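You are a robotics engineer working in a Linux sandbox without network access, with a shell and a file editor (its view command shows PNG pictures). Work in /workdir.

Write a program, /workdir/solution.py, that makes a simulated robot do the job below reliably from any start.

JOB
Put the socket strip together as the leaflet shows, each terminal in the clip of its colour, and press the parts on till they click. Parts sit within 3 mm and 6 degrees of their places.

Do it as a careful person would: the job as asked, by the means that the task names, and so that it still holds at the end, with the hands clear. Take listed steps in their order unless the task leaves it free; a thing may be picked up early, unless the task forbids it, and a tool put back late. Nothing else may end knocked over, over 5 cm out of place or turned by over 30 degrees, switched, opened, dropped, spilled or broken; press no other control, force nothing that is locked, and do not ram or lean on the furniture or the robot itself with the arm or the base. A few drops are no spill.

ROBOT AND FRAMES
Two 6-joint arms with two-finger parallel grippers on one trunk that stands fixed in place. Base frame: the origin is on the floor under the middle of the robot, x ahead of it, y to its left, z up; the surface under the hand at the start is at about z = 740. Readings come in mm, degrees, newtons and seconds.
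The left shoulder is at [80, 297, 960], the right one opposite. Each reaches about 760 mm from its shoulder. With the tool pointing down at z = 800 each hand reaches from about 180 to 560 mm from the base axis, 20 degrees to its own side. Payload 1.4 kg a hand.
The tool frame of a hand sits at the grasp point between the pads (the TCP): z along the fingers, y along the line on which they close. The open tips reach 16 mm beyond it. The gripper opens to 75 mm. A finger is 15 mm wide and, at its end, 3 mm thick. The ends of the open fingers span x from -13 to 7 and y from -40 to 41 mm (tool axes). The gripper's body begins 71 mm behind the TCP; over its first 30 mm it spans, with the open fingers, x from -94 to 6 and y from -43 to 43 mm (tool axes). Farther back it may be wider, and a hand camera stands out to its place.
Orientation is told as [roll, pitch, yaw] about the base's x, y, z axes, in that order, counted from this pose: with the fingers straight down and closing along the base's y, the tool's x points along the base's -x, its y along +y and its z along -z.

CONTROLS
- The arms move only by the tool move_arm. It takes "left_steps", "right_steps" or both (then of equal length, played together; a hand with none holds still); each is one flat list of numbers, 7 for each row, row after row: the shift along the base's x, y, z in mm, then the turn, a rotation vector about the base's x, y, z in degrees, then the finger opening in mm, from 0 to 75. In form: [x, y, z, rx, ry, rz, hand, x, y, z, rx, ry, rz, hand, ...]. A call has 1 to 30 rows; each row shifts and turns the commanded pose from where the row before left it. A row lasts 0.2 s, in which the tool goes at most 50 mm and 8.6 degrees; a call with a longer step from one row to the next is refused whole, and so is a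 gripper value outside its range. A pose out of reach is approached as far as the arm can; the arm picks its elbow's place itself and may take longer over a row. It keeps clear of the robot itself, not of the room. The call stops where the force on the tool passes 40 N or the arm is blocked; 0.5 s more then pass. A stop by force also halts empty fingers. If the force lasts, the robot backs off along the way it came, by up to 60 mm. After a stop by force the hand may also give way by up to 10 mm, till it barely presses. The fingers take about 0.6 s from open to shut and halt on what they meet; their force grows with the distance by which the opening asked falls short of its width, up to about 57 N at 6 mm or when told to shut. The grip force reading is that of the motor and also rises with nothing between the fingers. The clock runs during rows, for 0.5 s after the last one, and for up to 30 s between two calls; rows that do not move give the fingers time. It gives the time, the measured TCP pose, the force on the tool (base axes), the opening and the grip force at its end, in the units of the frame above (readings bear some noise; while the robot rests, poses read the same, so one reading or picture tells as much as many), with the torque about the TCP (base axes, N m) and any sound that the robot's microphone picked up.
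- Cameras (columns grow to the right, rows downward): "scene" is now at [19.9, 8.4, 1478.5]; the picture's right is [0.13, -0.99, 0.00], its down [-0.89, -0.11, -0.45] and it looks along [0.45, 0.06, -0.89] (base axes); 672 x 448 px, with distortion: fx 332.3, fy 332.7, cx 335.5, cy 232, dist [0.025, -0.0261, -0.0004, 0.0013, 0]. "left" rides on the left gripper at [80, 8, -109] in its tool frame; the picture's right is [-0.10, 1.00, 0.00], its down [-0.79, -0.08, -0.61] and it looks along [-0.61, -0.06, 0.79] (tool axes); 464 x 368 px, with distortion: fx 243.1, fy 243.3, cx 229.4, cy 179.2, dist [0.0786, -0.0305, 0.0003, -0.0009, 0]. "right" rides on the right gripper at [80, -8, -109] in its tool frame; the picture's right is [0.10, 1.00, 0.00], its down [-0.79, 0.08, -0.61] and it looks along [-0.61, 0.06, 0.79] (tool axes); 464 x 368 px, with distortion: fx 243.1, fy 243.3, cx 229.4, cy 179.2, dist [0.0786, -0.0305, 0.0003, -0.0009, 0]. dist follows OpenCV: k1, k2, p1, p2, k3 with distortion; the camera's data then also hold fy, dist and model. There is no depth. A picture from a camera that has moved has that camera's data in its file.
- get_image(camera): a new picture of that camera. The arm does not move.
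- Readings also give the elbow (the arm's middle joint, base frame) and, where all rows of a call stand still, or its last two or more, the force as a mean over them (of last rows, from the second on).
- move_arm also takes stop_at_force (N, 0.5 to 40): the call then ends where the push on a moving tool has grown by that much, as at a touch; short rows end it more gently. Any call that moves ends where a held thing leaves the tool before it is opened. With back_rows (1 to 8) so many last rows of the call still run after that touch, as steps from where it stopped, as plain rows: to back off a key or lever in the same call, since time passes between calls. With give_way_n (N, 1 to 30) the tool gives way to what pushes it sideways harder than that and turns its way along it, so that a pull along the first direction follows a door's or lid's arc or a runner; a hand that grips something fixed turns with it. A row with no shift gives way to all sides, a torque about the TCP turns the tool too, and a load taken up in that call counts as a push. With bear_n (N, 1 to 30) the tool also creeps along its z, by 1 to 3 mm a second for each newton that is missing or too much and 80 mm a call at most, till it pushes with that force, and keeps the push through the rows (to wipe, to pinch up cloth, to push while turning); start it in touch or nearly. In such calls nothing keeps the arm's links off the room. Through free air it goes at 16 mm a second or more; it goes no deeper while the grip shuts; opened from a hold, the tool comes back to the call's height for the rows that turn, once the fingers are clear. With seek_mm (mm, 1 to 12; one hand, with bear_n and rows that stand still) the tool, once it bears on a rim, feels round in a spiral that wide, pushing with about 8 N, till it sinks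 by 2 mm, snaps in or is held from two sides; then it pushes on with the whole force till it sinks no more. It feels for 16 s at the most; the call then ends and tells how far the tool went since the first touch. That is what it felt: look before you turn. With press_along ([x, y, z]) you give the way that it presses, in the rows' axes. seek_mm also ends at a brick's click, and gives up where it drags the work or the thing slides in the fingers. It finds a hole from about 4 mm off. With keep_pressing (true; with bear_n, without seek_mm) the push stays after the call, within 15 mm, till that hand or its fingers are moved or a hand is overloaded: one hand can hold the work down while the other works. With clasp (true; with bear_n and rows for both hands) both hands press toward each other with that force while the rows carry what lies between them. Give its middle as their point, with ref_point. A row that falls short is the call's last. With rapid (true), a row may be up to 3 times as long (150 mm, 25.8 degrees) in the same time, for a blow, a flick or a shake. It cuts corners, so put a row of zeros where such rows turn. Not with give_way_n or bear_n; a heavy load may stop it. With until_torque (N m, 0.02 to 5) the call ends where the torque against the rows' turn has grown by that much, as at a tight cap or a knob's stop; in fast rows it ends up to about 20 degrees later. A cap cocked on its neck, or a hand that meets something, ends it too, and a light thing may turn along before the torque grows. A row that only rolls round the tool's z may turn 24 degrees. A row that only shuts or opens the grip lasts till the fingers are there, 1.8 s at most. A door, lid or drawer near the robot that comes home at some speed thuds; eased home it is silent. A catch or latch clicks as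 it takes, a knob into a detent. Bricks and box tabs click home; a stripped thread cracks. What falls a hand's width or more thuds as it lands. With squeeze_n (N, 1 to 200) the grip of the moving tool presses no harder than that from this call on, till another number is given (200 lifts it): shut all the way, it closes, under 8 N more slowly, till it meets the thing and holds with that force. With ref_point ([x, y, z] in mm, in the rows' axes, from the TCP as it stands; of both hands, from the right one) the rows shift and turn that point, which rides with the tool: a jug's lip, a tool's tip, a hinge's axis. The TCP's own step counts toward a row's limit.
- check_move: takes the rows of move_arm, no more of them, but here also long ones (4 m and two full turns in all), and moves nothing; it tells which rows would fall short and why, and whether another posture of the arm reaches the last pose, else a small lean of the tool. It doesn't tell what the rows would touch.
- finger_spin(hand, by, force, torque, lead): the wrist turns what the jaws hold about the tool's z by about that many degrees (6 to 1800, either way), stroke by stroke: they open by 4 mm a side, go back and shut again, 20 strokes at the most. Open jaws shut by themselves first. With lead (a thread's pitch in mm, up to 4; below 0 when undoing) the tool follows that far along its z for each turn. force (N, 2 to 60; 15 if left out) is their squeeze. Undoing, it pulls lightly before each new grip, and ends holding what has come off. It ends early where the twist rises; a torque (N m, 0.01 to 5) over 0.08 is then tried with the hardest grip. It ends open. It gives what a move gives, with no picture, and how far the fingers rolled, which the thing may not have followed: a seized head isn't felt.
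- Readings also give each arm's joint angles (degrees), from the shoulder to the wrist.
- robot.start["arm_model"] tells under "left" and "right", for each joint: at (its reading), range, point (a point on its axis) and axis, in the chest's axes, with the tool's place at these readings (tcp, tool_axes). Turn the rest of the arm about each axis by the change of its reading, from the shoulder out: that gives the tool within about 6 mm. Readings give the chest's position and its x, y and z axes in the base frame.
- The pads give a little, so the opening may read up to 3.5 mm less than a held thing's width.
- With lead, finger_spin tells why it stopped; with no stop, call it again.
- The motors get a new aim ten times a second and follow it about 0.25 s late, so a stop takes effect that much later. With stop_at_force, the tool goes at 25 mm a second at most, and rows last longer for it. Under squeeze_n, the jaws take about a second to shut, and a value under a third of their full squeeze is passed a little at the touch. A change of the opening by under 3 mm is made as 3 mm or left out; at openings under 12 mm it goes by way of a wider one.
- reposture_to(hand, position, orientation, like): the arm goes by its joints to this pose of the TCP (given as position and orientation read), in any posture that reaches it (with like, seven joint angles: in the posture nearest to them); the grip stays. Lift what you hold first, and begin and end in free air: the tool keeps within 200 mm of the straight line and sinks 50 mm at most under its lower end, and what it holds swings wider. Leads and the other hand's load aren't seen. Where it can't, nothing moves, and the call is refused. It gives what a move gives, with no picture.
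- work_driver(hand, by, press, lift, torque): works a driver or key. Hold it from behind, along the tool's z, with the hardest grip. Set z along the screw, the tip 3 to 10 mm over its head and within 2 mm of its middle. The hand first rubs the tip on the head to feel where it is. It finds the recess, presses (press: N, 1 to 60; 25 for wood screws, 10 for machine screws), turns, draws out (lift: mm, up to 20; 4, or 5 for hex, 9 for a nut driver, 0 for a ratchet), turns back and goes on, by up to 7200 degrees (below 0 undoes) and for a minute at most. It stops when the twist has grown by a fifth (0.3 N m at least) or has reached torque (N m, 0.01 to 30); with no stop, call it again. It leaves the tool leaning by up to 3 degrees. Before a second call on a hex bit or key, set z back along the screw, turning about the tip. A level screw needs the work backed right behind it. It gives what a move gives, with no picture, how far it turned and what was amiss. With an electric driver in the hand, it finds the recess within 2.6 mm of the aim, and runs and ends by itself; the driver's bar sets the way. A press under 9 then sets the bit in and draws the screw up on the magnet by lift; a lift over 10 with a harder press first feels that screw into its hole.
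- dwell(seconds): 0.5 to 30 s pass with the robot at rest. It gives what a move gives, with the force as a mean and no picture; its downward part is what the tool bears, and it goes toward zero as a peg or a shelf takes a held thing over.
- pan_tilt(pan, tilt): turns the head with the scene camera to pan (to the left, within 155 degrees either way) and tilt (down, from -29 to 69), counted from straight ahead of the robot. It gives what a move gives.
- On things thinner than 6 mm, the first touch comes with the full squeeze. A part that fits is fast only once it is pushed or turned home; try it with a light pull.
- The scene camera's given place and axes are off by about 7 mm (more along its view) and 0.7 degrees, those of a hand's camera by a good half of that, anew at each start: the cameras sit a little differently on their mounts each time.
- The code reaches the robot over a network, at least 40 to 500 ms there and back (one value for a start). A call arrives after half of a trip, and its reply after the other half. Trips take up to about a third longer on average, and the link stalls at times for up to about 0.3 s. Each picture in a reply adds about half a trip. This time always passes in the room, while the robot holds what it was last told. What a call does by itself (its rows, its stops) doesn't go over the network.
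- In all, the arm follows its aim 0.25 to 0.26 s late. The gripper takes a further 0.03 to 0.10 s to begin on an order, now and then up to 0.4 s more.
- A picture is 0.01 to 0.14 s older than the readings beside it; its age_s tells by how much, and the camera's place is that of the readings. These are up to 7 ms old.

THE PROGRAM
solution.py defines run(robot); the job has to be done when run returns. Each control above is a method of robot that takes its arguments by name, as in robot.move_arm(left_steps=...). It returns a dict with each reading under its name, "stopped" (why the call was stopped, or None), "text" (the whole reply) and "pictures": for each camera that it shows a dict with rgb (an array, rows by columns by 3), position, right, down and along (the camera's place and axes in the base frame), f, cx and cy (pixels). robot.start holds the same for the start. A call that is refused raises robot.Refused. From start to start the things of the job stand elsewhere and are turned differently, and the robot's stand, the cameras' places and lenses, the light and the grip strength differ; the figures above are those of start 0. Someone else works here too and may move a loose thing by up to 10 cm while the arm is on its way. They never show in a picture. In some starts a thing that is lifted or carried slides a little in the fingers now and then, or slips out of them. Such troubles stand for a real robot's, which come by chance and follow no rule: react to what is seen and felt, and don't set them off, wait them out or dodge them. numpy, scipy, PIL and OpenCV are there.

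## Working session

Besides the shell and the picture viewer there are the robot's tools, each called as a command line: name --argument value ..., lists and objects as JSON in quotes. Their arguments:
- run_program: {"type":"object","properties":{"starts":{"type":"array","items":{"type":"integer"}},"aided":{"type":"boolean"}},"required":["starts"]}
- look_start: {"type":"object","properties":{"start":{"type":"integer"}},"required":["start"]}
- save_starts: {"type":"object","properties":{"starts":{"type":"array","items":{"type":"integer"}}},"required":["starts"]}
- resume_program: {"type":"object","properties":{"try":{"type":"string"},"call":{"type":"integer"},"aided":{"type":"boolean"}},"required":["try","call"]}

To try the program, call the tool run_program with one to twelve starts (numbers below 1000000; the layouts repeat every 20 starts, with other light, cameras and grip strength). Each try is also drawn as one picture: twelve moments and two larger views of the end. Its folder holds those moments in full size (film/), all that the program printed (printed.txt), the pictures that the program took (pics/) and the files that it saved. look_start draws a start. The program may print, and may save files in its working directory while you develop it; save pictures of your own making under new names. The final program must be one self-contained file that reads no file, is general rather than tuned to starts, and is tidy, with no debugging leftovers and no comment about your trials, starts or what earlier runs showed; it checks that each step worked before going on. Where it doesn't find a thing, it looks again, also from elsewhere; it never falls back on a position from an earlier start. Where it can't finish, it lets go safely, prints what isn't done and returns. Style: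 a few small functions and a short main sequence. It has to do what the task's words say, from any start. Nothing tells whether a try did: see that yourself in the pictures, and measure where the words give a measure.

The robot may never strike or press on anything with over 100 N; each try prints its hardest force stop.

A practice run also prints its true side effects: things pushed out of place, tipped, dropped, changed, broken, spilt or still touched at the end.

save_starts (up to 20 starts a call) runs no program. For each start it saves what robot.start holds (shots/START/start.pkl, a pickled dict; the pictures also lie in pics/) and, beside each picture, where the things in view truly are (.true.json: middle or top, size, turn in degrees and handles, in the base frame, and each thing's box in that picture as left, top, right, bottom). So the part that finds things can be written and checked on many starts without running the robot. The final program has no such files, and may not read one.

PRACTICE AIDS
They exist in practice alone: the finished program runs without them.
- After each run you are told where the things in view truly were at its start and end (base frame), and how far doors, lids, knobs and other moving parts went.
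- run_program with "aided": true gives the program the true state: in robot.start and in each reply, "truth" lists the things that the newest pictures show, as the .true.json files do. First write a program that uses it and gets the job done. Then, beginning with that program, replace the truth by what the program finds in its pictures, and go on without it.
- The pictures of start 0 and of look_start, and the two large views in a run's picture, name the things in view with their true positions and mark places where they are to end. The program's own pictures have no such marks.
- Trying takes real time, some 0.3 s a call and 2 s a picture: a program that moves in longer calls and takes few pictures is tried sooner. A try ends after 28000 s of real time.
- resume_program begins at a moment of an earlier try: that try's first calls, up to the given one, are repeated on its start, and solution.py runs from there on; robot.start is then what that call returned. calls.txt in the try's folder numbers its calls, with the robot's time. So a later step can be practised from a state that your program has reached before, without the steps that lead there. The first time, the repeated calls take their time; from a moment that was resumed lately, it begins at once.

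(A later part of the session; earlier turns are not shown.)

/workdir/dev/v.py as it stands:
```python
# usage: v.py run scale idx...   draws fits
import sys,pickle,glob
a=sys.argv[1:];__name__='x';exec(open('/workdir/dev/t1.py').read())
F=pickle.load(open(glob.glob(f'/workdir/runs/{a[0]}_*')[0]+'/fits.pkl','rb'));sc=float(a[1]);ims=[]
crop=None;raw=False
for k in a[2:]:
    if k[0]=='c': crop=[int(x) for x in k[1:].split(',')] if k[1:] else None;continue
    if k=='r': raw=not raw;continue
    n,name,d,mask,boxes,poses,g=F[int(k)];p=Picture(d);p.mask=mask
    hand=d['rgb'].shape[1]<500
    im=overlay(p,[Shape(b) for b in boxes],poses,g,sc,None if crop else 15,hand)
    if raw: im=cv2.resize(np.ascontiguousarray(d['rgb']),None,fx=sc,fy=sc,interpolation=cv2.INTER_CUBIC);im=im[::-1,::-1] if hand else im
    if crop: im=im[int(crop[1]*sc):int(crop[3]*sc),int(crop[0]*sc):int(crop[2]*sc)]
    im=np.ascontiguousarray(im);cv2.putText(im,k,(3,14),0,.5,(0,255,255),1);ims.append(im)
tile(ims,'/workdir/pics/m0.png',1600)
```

View /workdir/runs/012_start14/film.png

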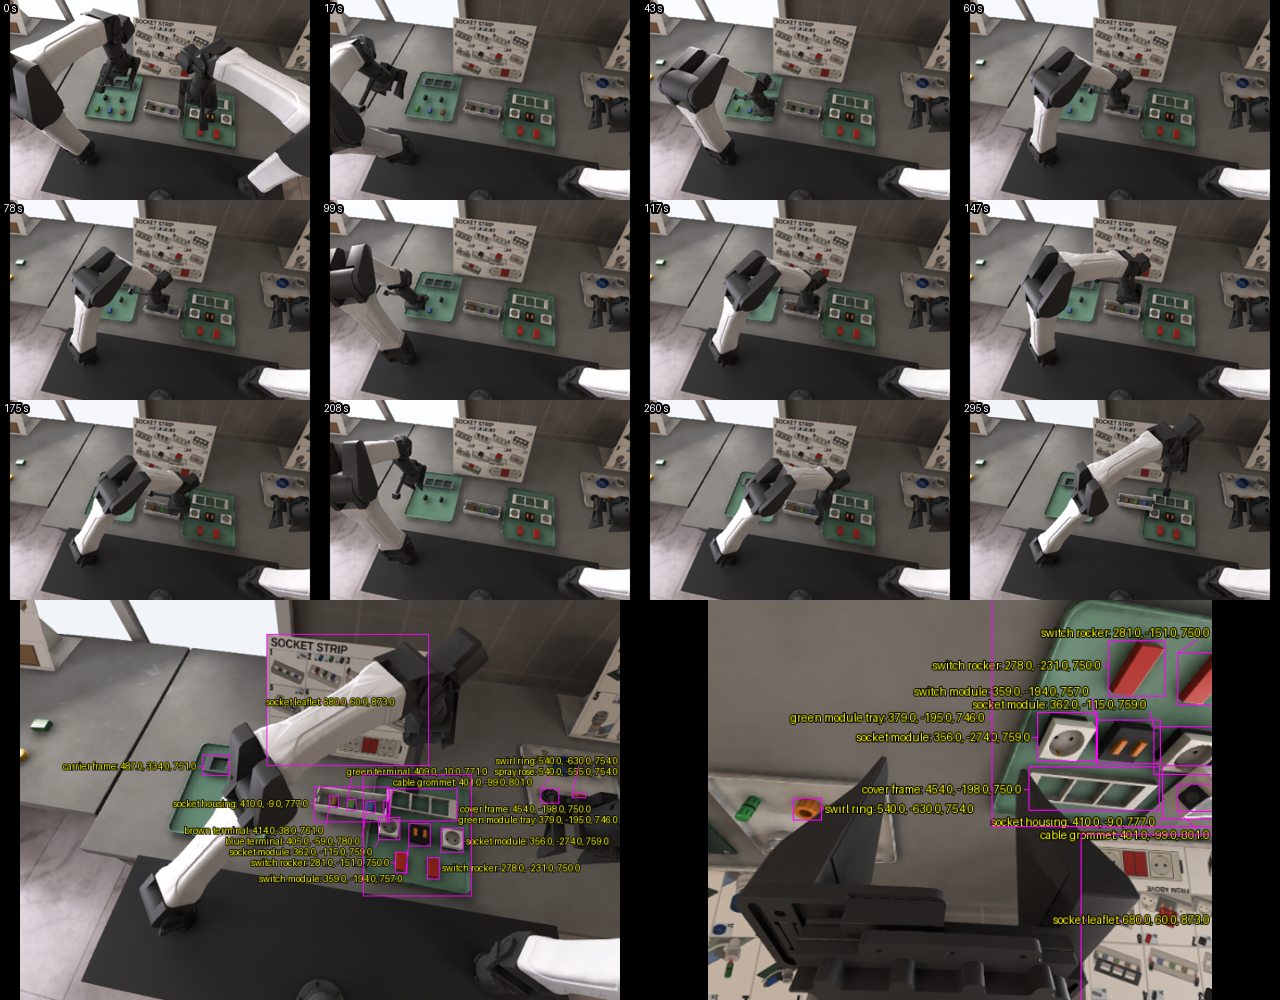

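```bash
cd /workdir; sed -n '/^\[111\]/,/^\[137\]/p' runs/012*/log.txt | grep ' fit '; sed -n '/^\[45\]/,/^\[62\]/p' runs/012*/log.txt | grep ' fit '; cd dev; python v.py 012 4 c170,140,300,260 35 36 37 38 46 r 46
```

```text
[111]    fit 32 housing [-0.01 -0.03 -0.    0.   -0.02  0.01  1.87  1.59  0.03] score [0.98] [160.]
[115]    fit 33 grommet [ 0.   -0.02  0.02  0.02 -0.01 -0.01 -1.89  7.83  0.75] score [0.8] [47.]
[117]    fit 34 grommet [-0.02 -0.01 -0.03 -0.01 -0.01  0.    0.25 -0.18  0.04] score [0.77] [44.]
[119]    fit 35 grommet [-0.01  0.03 -0.02 -0.02 -0.01  0.01  0.26 -0.29  0.07] score [0.83] [44.]
[124]    fit 36 housing [-0.03  0.   -0.02  0.16 -0.14 -0.07 -0.77 -0.71  0.13 -1.89 -0.08 -0.66  0.11 -0.24 -0.09] score [0.93 0.65] [173.  28.]
[126]    fit 37 housing [-0.03  0.03 -0.01  0.05 -0.15 -0.05 -0.26 -0.56  0.07 -0.09  0.03 -0.01  0.07 -0.01 -0.05] score [0.89 0.6 ] [164.  27.]
[128]    fit 38 housing [-0.03 -0.06 -0.01  0.07 -0.08 -0.03  0.04 -0.08 -0.01  0.03  0.06  0.03  0.06  0.02 -0.05] score [0.88 0.63] [152.  27.]
[131]    fit 39 housing [-0.01 -0.02 -0.01  0.05 -0.09 -0.04 -0.12 -0.08  0.06 -0.02  0.05  0.    0.07  0.   -0.05] score [0.87 0.65] [152.  28.]
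[134]    fit 40 housing [-0.01  0.02 -0.02  0.03 -0.05 -0.02 -0.16 -0.27 -0.03 -0.01  0.05  0.01  0.06  0.   -0.05] score [0.87 0.74] [153.  28.]
[137]    fit 41 housing [ 0.02 -0.04 -0.04  0.02 -0.01 -0.02 -0.33 -0.05  0.06  0.02  0.03  0.02  0.07  0.01 -0.05] score [0.89 0.74] [156.  28.]
[45]    fit 12 housing [-0.   -0.04 -0.09  0.04 -0.   -0.04  1.08  1.71  0.07] score [0.96] [222.]
[49]    fit 13 green terminal [ 0.   -0.02 -0.01  0.02  0.01 -0.01 -1.86  5.74  1.79] score [0.87] [49.]
[51]    fit 14 green terminal [-0.05 -0.04 -0.01  0.01  0.03  0.07  0.58  0.34 -1.3 ] score [0.69] [51.]
[53]    fit 15 green terminal [-0.03 -0.04 -0.01  0.01  0.02 -0.02  0.45  0.22  0.51] score [0.71] [52.]
[58]    fit 16 housing [ 0.05  0.26  0.09 -0.18  0.01 -0.02 -0.68 -0.92  0.19 -1.77  0.04  1.98 -0.02  0.27  0.  ] score [0.93 0.48] [164.  28.]
[60]    fit 17 housing [ 0.01 -0.07 -0.04 -0.05  0.04  0.01 -0.17 -0.17 -0.04  0.    0.13  0.17 -0.03 -0.    0.01] score [0.96 0.71] [166.  14.]
[62]    fit 18 housing [ 0.   -0.03  0.01 -0.01  0.04  0.    0.05  0.06 -0.01  0.16  0.02  0.12  0.    0.03 -0.01] score [0.91 0.43] [170.  11.]
```

View /workdir/pics/m0.png

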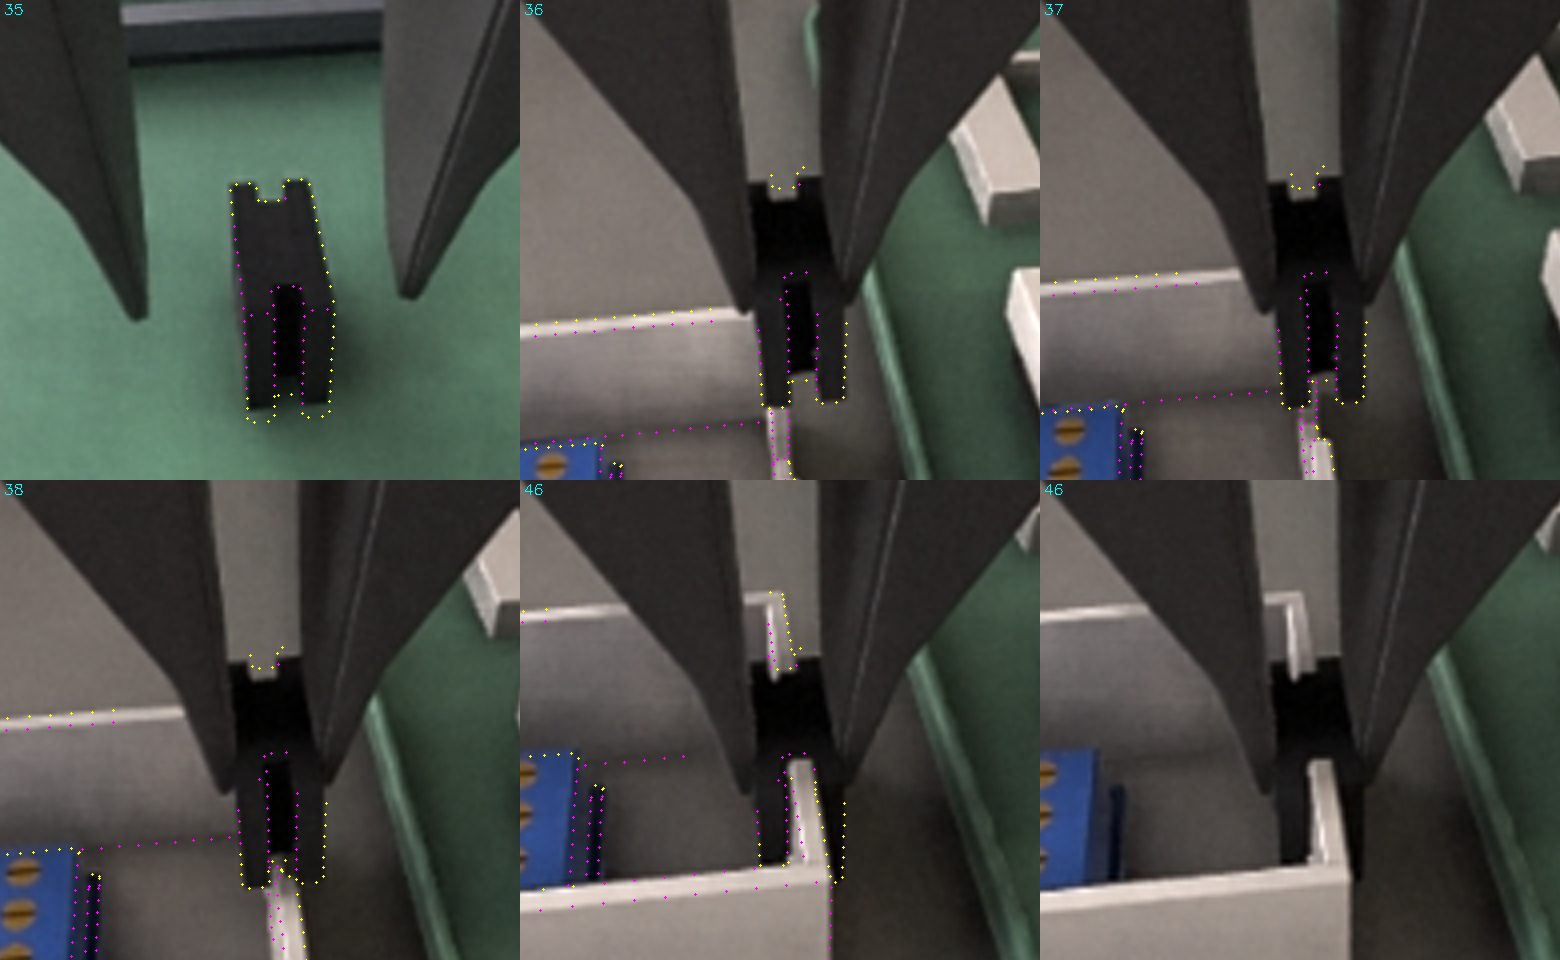

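```bash
cd /workdir && ls . src dev runs && wc -l src/* dev/*.py && cat src/a_geometry.py src/b_shapes.py
```

```text
.:
dev
pics
runs
shots
solution.py
src
start0

dev:
base.py
build.sh
calls.py
d2.py
d3.py
d4.py
d5.py
d6.py
d7.py
dbg.py
dims.py
f2.py
fric.py
lay.py
mont.py
p3.py
t1.py
v.py
vis.py
x1.py
x2.py
x3.py
x4.py

runs:
002_start0
003_start0
004_start0
005_start0
006_start0
007_start0
008_start0
009_start0
009_start3
010_start3
011_start0
012_start14

src:
a_geometry.py
b_shapes.py
c_vision.py
d_arm.py
e_look.py
f_work.py
   65 src/a_geometry.py
   64 src/b_shapes.py
  201 src/c_vision.py
  142 src/d_arm.py
   43 src/e_look.py
   84 src/f_work.py
   30 dev/base.py
    5 dev/calls.py
   18 dev/d2.py
    7 dev/d3.py
   14 dev/d4.py
   13 dev/d5.py
   53 dev/d6.py
   29 dev/d7.py
   55 dev/dbg.py
   58 dev/dims.py
   21 dev/f2.py
   30 dev/fric.py
   16 dev/lay.py
   15 dev/mont.py
   10 dev/p3.py
   42 dev/t1.py
   15 dev/v.py
  189 dev/vis.py
   37 dev/x1.py
   13 dev/x2.py
   14 dev/x3.py
   30 dev/x4.py
 1313 total
"""Assembles the socket strip.

Every part is a model of boxes that is fitted to the edges in the pictures. The
fits also correct the arms' readings, so each grasp and each insertion is aimed by sight.
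Lengths are in mm, angles in degrees, poses are 4 x 4 matrices.
"""
import itertools

import cv2
import numpy as np
from numpy.linalg import inv, norm
from scipy.spatial.transform import Rotation

# ---------------------------------------------------------------- poses

DOWN = np.diag([-1.0, 1.0, -1.0, 1.0])


def pose(vector):
    """The pose of a shift followed by a rotation vector."""
    T = np.eye(4)
    T[:3, :3] = cv2.Rodrigues(np.radians(np.array(vector[3:], float)))[0]
    T[:3, 3] = vector[:3]
    return T


def flat(x=0, y=0, z=0, yaw=0):
    return pose([x, y, z, 0, 0, yaw])


def turn_of(T):
    return Rotation.from_matrix(T[:3, :3]).as_rotvec(degrees=True)


def yaw_of(T):
    return np.degrees(np.arctan2(-T[0, 1], T[1, 1]))


def wrap(angle, period=360):
    return (angle + period / 2) % period - period / 2


def step(start, end):
    """The shift and the turn, in the base's axes, that lead from one pose to another."""
    return np.r_[end[:3, 3] - start[:3, 3], turn_of(end @ inv(start))]


def apply(T, points):
    return points @ T[:3, :3].T + T[:3, 3]


def unit(vectors):
    return vectors / (norm(vectors, axis=-1, keepdims=True) + 1e-9)


def pose_from_angles(position, angles):
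    T = flat(*position)
    T[:3, :3] = Rotation.from_euler('xyz', angles, degrees=True).as_matrix()
    return T @ DOWN


def angles_of(T):
    return Rotation.from_matrix((T @ DOWN)[:3, :3]).as_euler('xyz', degrees=True)


# ---------------------------------------------------------------- the parts' shapes
# A shape's x runs along the strip, and its origin is the middle of its underside.

WHITE, BLACK, GREY, SHADED = (200, 197, 190), (35, 35, 38), (95, 97, 112), (125, 122, 118)
RED, ORANGE = (165, 35, 30), (215, 125, 45)
BROWN, GREEN, BLUE = (125, 68, 40), (55, 130, 40), (45, 90, 180)
TABLE, TRAY = (110, 108, 105), (85, 135, 110)
CLIPS = {BROWN: -50, GREEN: 0, BLUE: 50}
TRAY_FLOOR = 4


class Shape:
    """Coloured boxes, with points along their edges."""

    def __init__(self, boxes):
        self.boxes = np.array(boxes, np.float32).reshape(-1, 3, 3)
        points, along = [], []
        for (low, high, _), axis, u, v in itertools.product(self.boxes, range(3), (0, 1), (0, 1)):
            count = max(1, int(round((high - low)[axis] ** 0.8 / 1.3)))
            for t in (np.arange(count) + 0.5) / count:
                points.append(low + np.roll([t, u, v], axis) * (high - low))
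                along.append(np.eye(3)[axis])
        self.points, self.along = np.array(points), np.array(along)
        self.size = self.boxes[:, 1].max(0) - self.boxes[:, 0].min(0)


def box(x, y, length, width, bottom, top, colour):
    return [[(x - length / 2, y - width / 2, bottom), (x + length / 2, y + width / 2, top), colour]]


def pair(x, y, *rest):
    return box(x, y, *rest) + box(-x, -y, *rest)


def housing_shape():
    boxes = box(0, 0, 184, 53, 0, 3, SHADED) + pair(0, 28, 190, 3, 0, 38, WHITE) + pair(93.5, 0, 3, 18, 0, 16, WHITE)
    boxes += pair(93.5, 17.75, 3, 17.5, 0, 38, WHITE) + pair(93.5, -17.75, 3, 17.5, 0, 38, WHITE)
    for colour, x in CLIPS.items():
        dim = 0.7 * np.array(colour)
        boxes += box(x, 0, 18.8, 28.8, 0, 3.3, dim)
        for side in (-1, 1):
            boxes += box(x, side * 15.35, 22.6, 1.9, 3, 8.5, dim) + box(x + side * 10.35, 0, 1.9, 28.8, 3, 8.5, dim)
    return Shape(boxes)


def ladder(window, bottom, top, colour):
    """A frame with three square windows."""
    rail, end = 29.5 - window / 2, 41 - window / 2
    return (pair(0, 29.5 - rail / 2, 190, rail, bottom, top, colour)
            + pair(27, 0, 54 - window, window, bottom, top, colour)
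            + pair(95 - end / 2, 0, end, window, bottom, top, colour))


HOUSING = housing_shape()
TERMINALS = {colour: Shape(box(0, 0, 18, 28, 0, 16.3, colour)) for colour in CLIPS}
GROMMET = Shape(box(0, 0, 4, 17.2, 0, 24, BLACK) + pair(4, 0, 4, 26, 0, 24, BLACK))
CARRIER = Shape(ladder(44, 6, 14, GREY) + pair(0, 24.6, 168, 3, 0, 6, GREY))
SOCKET = Shape(box(0, 0, 43.2, 43.2, 0, 16, BLACK) + box(0, 0, 48, 48, 16, 30, WHITE))
SWITCH = Shape(box(0, 0, 43.2, 43.2, 0, 16, BLACK) + box(0, 0, 48, 48, 16, 21, BLACK)
               + pair(12, 0, 8, 20, 21, 27, ORANGE))
ROCKER = Shape(box(0, 0, 23, 47, 0, 12, RED))
COVER = Shape(ladder(49, 0, 12, WHITE))
```

```bash
cd /workdir && cat src/c_vision.py src/d_arm.py
```

```text
# ---------------------------------------------------------------- fitting shapes to pictures

class Picture:
    def __init__(self, data):
        self.data = data
        self.rgb = data['rgb'].astype(np.float32)
        self.mask = np.zeros(self.rgb.shape[:2], np.uint8)
        self.pose = flat(*data['position'])
        axes = np.array([data['right'], data['down'], data['along']]).T
        self.pose[:3, :3] = Rotation.from_matrix(axes).as_matrix()

    def project(self, points):
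        """The pixels of points that are given in the camera's frame."""
        k1, k2, p1, p2, k3 = self.data['dist']
        depth = np.maximum(points[..., 2], 1)
        x, y = points[..., 0] / depth, points[..., 1] / depth
        r = np.minimum(x * x + y * y, 2.5)
        gain = 1 + r * (k1 + r * (k2 + r * k3))
        u = x * gain + 2 * p1 * x * y + p2 * (r + 2 * x * x)
        v = y * gain + 2 * p2 * x * y + p1 * (r + 2 * y * y)
        return np.stack([self.data['cx'] + self.data['f'] * u, self.data['cy'] + self.data['fy'] * v], -1)

    def shows(self, pixels):
        column, row = pixels.round().astype(int).T
        height, width = self.mask.shape
        inside = (column > 3) & (column < width - 4) & (row > 3) & (row < height - 4)
        inside[inside] = self.mask[row[inside], column[inside]] == 0
        return inside

    def normals(self, points, along):
        """Which way is across each edge in the picture, and how long a millimetre of it looks."""
        tangent = self.project(points + along) - self.project(points)
        return unit(tangent[:, ::-1] * [-1, 1]), norm(tangent, axis=1)


def sample(image, pixels, how=cv2.INTER_LINEAR):
    return cv2.remap(image, pixels.astype(np.float32), None, how, borderMode=cv2.BORDER_REPLICATE)


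def cast(rays, shapes, poses, ground):
    """Depth, colour and face (0 to 2, or 3 for the ground) that rays from the camera meet."""
    depth, colour, face = np.full(len(rays), 9.0), np.tile(ground, (len(rays), 1)) * 1.0, np.full(len(rays), 3)
    for shape, T in zip(shapes, poses):
        slope = (1 / (rays @ T[:3, :3] + 1e-7)).T.astype(np.float32)
        ends = (shape.boxes[:, :2] - inv(T)[:3, 3].astype(np.float32))[..., None] * slope
        enter, leave = np.minimum(ends[:, 0], ends[:, 1]), np.maximum(ends[:, 0], ends[:, 1]).min(1)
        reach = enter.max(1)
        reach[(reach > leave) | (reach < 0)] = 9
        hit = np.flatnonzero(reach.min(0) < depth)
        nearest = reach.argmin(0)[hit]
        depth[hit], colour[hit] = reach[nearest, hit], shape.boxes[nearest, 2]
        face[hit] = enter[nearest, :, hit].argmax(1)
    return depth, colour, face


def contrast(colours, faces):
    """The change of colour across edges that holds in any light; zero where there is none."""
    least, most = np.array([0.25, 0.25, 0.8, 0.6])[faces], np.array([0.85, 0.85, 1.3, 1.3])[faces]
    level, hue = norm(colours, axis=2), unit(colours)
    brighter = np.maximum(level * least - (level * most)[::-1], 0)
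    change = (hue[0] - hue[1]) * (level * (least + most) / 2).mean(0)[:, None]
    change += (brighter[0] - brighter[1])[:, None] * unit(hue.sum(0))
    return unit(change) * (norm(change, axis=1) > 12)[:, None]


def shape_edges(picture, shapes, poses, ground):
    """The edge points in sight: their numbers, normals, changes of colour and weights."""
    points = np.vstack([apply(T, shape.points) for shape, T in zip(shapes, poses)])
    along = np.vstack([shape.along @ T[:3, :3].T for shape, T in zip(shapes, poses)])
    index = np.flatnonzero(picture.shows(picture.project(points)) & (points[:, 2] > 0.6 * norm(points, axis=1)))
    points, along = points[index], along[index]
    aside = 0.3 * unit(np.cross(points, along))
    depths, colours, faces = map(np.array, zip(*(cast(points + s * aside, shapes, poses, ground) for s in (1, -1))))
    gap = (depths - 1) * norm(points, axis=1)
    real = (colours[0] != colours[1]).any(1) | (faces[0] != faces[1]) | (abs(gap[0] - gap[1]) > 3)
    keep = real & (gap.min(0) > -1.5)
    normal, length = picture.normals(points, along)
    return index[keep], normal[keep], contrast(colours, faces)[keep], np.minimum(length, 1)[keep]


def find_edges(picture, pixels, normal, change, reach):
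    """How far along its normal each edge lies from its pixel, and how clear it is."""
    offsets = np.arange(-reach - 1, reach + 1.1, 0.5)
    line = pixels[:, None] + normal[:, None] * offsets[:, None]
    tangent = (normal[:, ::-1] * [1, -1])[:, None]
    profile = sum(sample(picture.rgb, line + k * tangent, cv2.INTER_CUBIC) for k in (-1, 0, 1)) / 3
    slope, known = profile[:, 2:] - profile[:, :-2], change.any(1)
    strength = np.where(known[:, None], (slope * change[:, None]).sum(2), norm(slope, axis=2) * (reach <= 2))
    before, at, after, offsets = strength[:, :-2], strength[:, 1:-1], strength[:, 2:], offsets[2:-2]
    merit = at * (at >= before) * (at > after) * np.exp(-(offsets / reach) ** 2)
    best = np.arange(len(merit)), merit.argmax(1)
    fraction = 0.25 * (before - after)[best] / np.minimum((before - 2 * at + after)[best], -1e-3)
    clarity = np.clip((at[best] - 1.5) / 7, 0, 1) * (merit[best] > 0) * np.where(known, 1, 0.3)
    return offsets[best[1]] + np.clip(fraction, -0.5, 0.5), clarity


def linearise(picture, points_at, x, index):
    """The pixels of some edge points, and how they move with each unknown."""
    pixels = picture.project(points_at(x)[index])
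    moved = [picture.project(points_at(x + 0.01 * e)[index]) for e in np.eye(len(x))]
    return pixels, (np.stack(moved, -1) - pixels[..., None]) / 0.01


def rough_search(picture, points_at, edges_at, cov):
    """Tries many values of the unknowns, ever closer round the best ones."""
    random, root = np.random.default_rng(0), np.linalg.cholesky(cov)
    best = np.zeros((1, len(cov)))
    for count, spread, width in ((3000, 1, 3), (1000, 0.4, 2.5), (700, 0.2, 2), (700, 0.08, 1.2)):
        index, normal, change, _ = edges_at(best[0])
        use = random.permutation(np.flatnonzero(change.any(1)))[:150]
        if len(use) < 5:
            break
        pixels, slopes = linearise(picture, points_at, best[0], index[use])
        trials = best[np.arange(count) % len(best)] + spread * random.normal(size=(count, len(cov))) @ root.T
        pixels = pixels + np.tensordot(trials - best[0], slopes, (1, 2))
        image = cv2.GaussianBlur(picture.rgb, (0, 0), width / 2.5)
        across = sample(image, pixels + width * normal[use]) - sample(image, pixels - width * normal[use])
        merit = np.tanh(np.einsum('tpc,pc->tp', across, change[use]) / 40).mean(1)
        merit -= 0.002 * (np.linalg.solve(root, trials.T) ** 2).sum(0)
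        best = trials[np.argsort(-merit)[:int(12 * spread) + 1]]
    return best[0]


def align(picture, points_at, edges_at, cov, rough=True):
    """Fits unknowns of mean zero and covariance cov, so that points_at(x) lies on the picture's edges.

    Returns the unknowns, their new covariance, and for each edge point the weight
    with which it was expected and with which it was found.
    """
    x = rough_search(picture, points_at, edges_at, cov) if rough else np.zeros(len(cov))
    prior = information = inv(cov)
    expected, found = np.zeros((2, len(points_at(x))))
    for reach in (5, 3, 2, 1.5):
        index, normal, change, weight = edges_at(x)
        if len(index) < 5:
            return x, cov, expected, found
        pixels, slopes = linearise(picture, points_at, x, index)
        offset, clarity = find_edges(picture, pixels, normal, change, reach)
        slopes, move = np.einsum('pk,pkx->px', normal, slopes), np.zeros(len(x))
        for _ in range(5):
            trust = weight * clarity / (1 + ((offset - slopes @ move) * 3 / reach) ** 2)
            information = prior + slopes.T @ (slopes * trust[:, None])
            move = np.linalg.solve(information, slopes.T @ (trust * offset) - prior @ x)
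        x = x + move
    expected[index] = weight * change.any(1)
    found[index] = expected[index] * (clarity > 0.2) * (abs(offset - slopes @ move) < 0.8)
    return x, inv(information), expected, found


def fit_shapes(picture, shapes, poses_at, cov, ground, rough=True):
    """Fits shapes whose poses in the camera's frame are poses_at(x); also tells how well each fits."""
    def points_at(x):
        return np.vstack([apply(T, shape.points) for shape, T in zip(shapes, poses_at(x))])

    def edges_at(x):
        return shape_edges(picture, shapes, poses_at(x), ground)

    x, cov, expected, found = align(picture, points_at, edges_at, cov, rough)
    starts = np.cumsum([0] + [len(shape.points) for shape in shapes[:-1]])
    return x, cov, np.add.reduceat(found, starts), np.add.reduceat(expected, starts)


# Corners of a finger in the tool's frame, with y counted outward from its pad.
FINGER = np.array([[6.3, 2.5, 14], [7.5, 6.5, -14.2], [7.55, 18.3, -42.9],
                   [6.3, 0, 14], [-7.7, 0, 14], [-37.6, 0.7, -25.1], [7.5, 0, -52], [7.5, 28, -52], [-60, 10, -52]])


def finger_corners(side, opening):
    return (FINGER + [0, opening / 2, 0]) * [1, side, 1]


def mask_gripper(picture, mount, opening):
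    picture.mask[270:] = 1
    for side in (-1, 1):
        outline = picture.project(apply(inv(mount), finger_corners(side, opening)))
        cv2.fillConvexPoly(picture.mask, cv2.convexHull(outline.round().astype(np.int32)), 1)
    picture.mask = cv2.dilate(picture.mask, np.ones((7, 7), np.uint8))


def fit_mount(picture, mount, opening):
    """The camera's true pose in the tool's frame, from the outline of the open fingers."""
    points, along, outward = [], [], []
    for side, (a, b, count, out) in itertools.product((-1, 1), ((0, 1, 10, 1), (1, 2, 16, 1), (3, 4, 6, -1),
                                                                (4, 5, 14, -1), (3, 0, 3, 0))):
        corners = finger_corners(side, opening)
        points += list(np.linspace(corners[a], corners[b], count + 2)[1:-1])
        along += [unit(corners[b] - corners[a])] * count
        outward += [(0, side * out, out == 0)] * count

    def points_at(x, shift=0):
        return apply(inv(mount @ pose(x)), np.array(points) + shift)

    def edges_at(x):
        normal, _ = picture.normals(points_at(x), points_at(x, along) - points_at(x))
        way = np.sign(((picture.project(points_at(x, outward)) - picture.project(points_at(x))) * normal).sum(1))
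        return np.arange(len(way)), normal * way[:, None], unit(np.ones((len(way), 3))), np.full(len(way), 4.0)

    x, _, expected, found = align(picture, points_at, edges_at, np.diag([4, 4, 6, 0.3, 0.3, 0.3]) ** 2)
    return mount @ pose(x), found.sum() / expected.sum()


# ---------------------------------------------------------------- the arms

JOINTS = [0, 1, 3, 4, 5, 6]
STIFFNESS = np.radians([80, 80, 80, 10, 10, 10])          # N m per degree
FRICTION = np.array([0.3, 1.2, 0.65, 0.5, 0.58, 0.5])     # how far a joint trails its aim
BACKLASH = np.array([0.19, 0, 0, 0.05, 0.1, 0.05])        # how far a link trails its motor
STILL = np.array([0.04, 0.05, 0.04, 0.08, 0.08, 0.15])    # smaller turns are not worth making
WIDE = 75


class Arm:
    """An arm that is aimed in true poses: it allows for friction, backlash and its readings' errors."""

    def __init__(self, robot, side):
        self.robot, self.side, self.opening, self.held = robot, side, WIDE, None
        model, chest = robot.start['arm_model'][side], np.array(robot.start['chest position'])
        self.axes = unit(np.array(model['axis'])[JOINTS])
        self.pivots = np.array(model['point'])[JOINTS] + chest
        self.zero, self.limits = np.array(model['at'])[JOINTS], np.array(model['range'])[JOINTS]
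        self.tool = self.pose_read(robot.start)
        self.mount = inv(self.tool) @ Picture(robot.start['pictures'][side]).pose
        self.motors, self.links, self.aim = self.zero, self.zero, self.zero
        self.bias, self.bias_cov = np.zeros(6), np.diag([1, 2.5, 2.5, 3, 2, 2.0]) ** 2
        self.sag, self.friction, self.way = np.zeros(6), FRICTION.copy(), np.zeros(6)
        self.reply = robot.start

    def pose_read(self, reply):
        return pose_from_angles(reply[self.side + '_position'], reply[self.side + '_orientation'])

    def forward(self, joints):
        """The tool's pose, and its shift and turn per degree of each joint."""
        T, axes, pivots = np.eye(4), [], []
        for axis, pivot, angle in zip(self.axes, self.pivots, joints - self.zero):
            axes.append(T[:3, :3] @ axis)
            pivots.append(apply(T, pivot))
            turn = pose([0, 0, 0, *(axis * angle)])
            turn[:3, 3] = pivot - apply(turn, pivot)
            T = T @ turn
        T = T @ self.tool
        return T, np.hstack([np.radians(np.cross(axes, T[:3, 3] - pivots)), axes]).T

    def inverse(self, goal, joints):
        """The joint angles of a pose, or None where it is out of reach."""
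        for _ in range(25):
            T, slopes = self.forward(joints)
            error = step(T, goal)
            if norm(error) < 0.005:
                return joints
            move = np.linalg.solve(slopes, error)
            joints = joints + move / max(1, abs(move).max() / 25)
        return None

    def pose(self, correction=0):
        return self.forward(self.links + self.bias + correction)[0]

    def width(self):
        return self.reply[self.side + '_gripper_width']

    def send(self, aims, rest=2, **options):
        """Leads the commanded joint angles through the aims and takes the new readings."""
        rows, poses = [], [self.forward(aim)[0] for aim in [self.aim] + aims]
        for row in map(step, poses, poses[1:]):
            count = int(max(norm(row[:3]) / 49, norm(row[3:]) / 8.5)) + 1
            rows += [row / count] * count
        rows += [np.zeros(6)] * rest
        self.aim = aims[-1] if aims else self.aim
        for first in range(0, len(rows), 30):
            numbers = [float(number) for row in rows[first:first + 30] for number in (*row, self.opening)]
            self.reply = self.robot.move_arm(**{self.side + '_steps': numbers}, **options)
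            if self.reply['stopped']:
                break
        self.motors = self.inverse(self.pose_read(self.reply), np.array(self.reply[self.side + '_joint angles'])[JOINTS])
        self.links = np.clip(self.links, self.motors - BACKLASH, self.motors + BACKLASH)

    def follow(self, poses, free=True, **options):
        """Moves the tool through true poses, first taking up each joint's friction where it turns round."""
        start, way_before = self.motors, self.way
        links, aims = self.links, [self.aim]
        for goal in poses:
            target = self.inverse(goal, links + self.bias) - self.bias
            moves = abs(target - links) > STILL
            way = np.where(moves, np.sign(target - links), self.way)
            lead = self.sag + way * (self.friction + BACKLASH)
            if len(aims) == 1 and (way != self.way).any():
                aims.append(np.where(moves, links + lead, aims[-1]))
            aims.append(np.where(moves, target + lead, aims[-1]))
            links, self.way = np.where(moves, target, links), way
        moved = aims[-1] != self.aim
        self.send(aims[1:], **options)
        error = (self.aim - self.motors - self.sag - self.way * self.friction) * moved * free
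        self.sag = self.sag + 0.25 * error
        self.friction = self.friction + 0.08 * error * self.way

    def path_to(self, goal, pace):
        """Poses on the straight line to the goal; the wrist turns the way that its range allows."""
        start = self.pose()
        ends = [np.r_[T[:3, 3], angles_of(T)] for T in (start, goal)]
        for end in ends:
            outward = self.heading(end)
            end[5] = outward + wrap(end[5] - outward)
        way = ends[1] - ends[0]
        count = int(max(norm(way[:3]) / pace, norm(way[3:]) / 7.5)) + 1
        return [pose_from_angles(end[:3], end[3:]) for end in np.linspace(*ends, count + 1)[1:]]

    def heading(self, place):
        return np.degrees(np.arctan2(*(place[:2] - self.pivots[0, :2])[::-1]))

    def go(self, goal, pace=35, **options):
        self.follow(self.path_to(goal, pace), **options)

    def settle(self, goal, within, pace=10, tries=5):
        """Moves to the goal and corrects till the readings are within so many mm of it."""
        for _ in range(tries):
            self.go(goal, pace)
            error = step(self.pose(), goal)
            if norm(error * [1, 1, 0.5, 0.5, 0.5, 0.5]) < within:
                break

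    def bear(self, force):
        """Bears straight down on what the tool touches, with about so many newtons."""
        lead = -force * np.degrees(self.forward(self.links + self.bias)[1][2]) / 1000 / STIFFNESS
        self.way = np.sign(lead) * (abs(lead) > 1)
        self.send(list(np.linspace(self.aim, self.motors + self.sag + lead + self.way * self.friction, 4)[1:]))
        return 'click' in self.reply['text']

    def grip(self, opening, **options):
        self.opening = opening
        self.send([], rest=5, **options)

    def picture(self):
        return Picture(self.robot.get_image(camera=self.side)['pictures'][self.side])


def hand_pose(place, lean):
    """The tool at a place, its fingers leaning forward along the place's x."""
    return place @ pose([0, 0, 0, 0, -lean, 0]) @ DOWN


def raised(T, height):
    return flat(z=height) @ T
```

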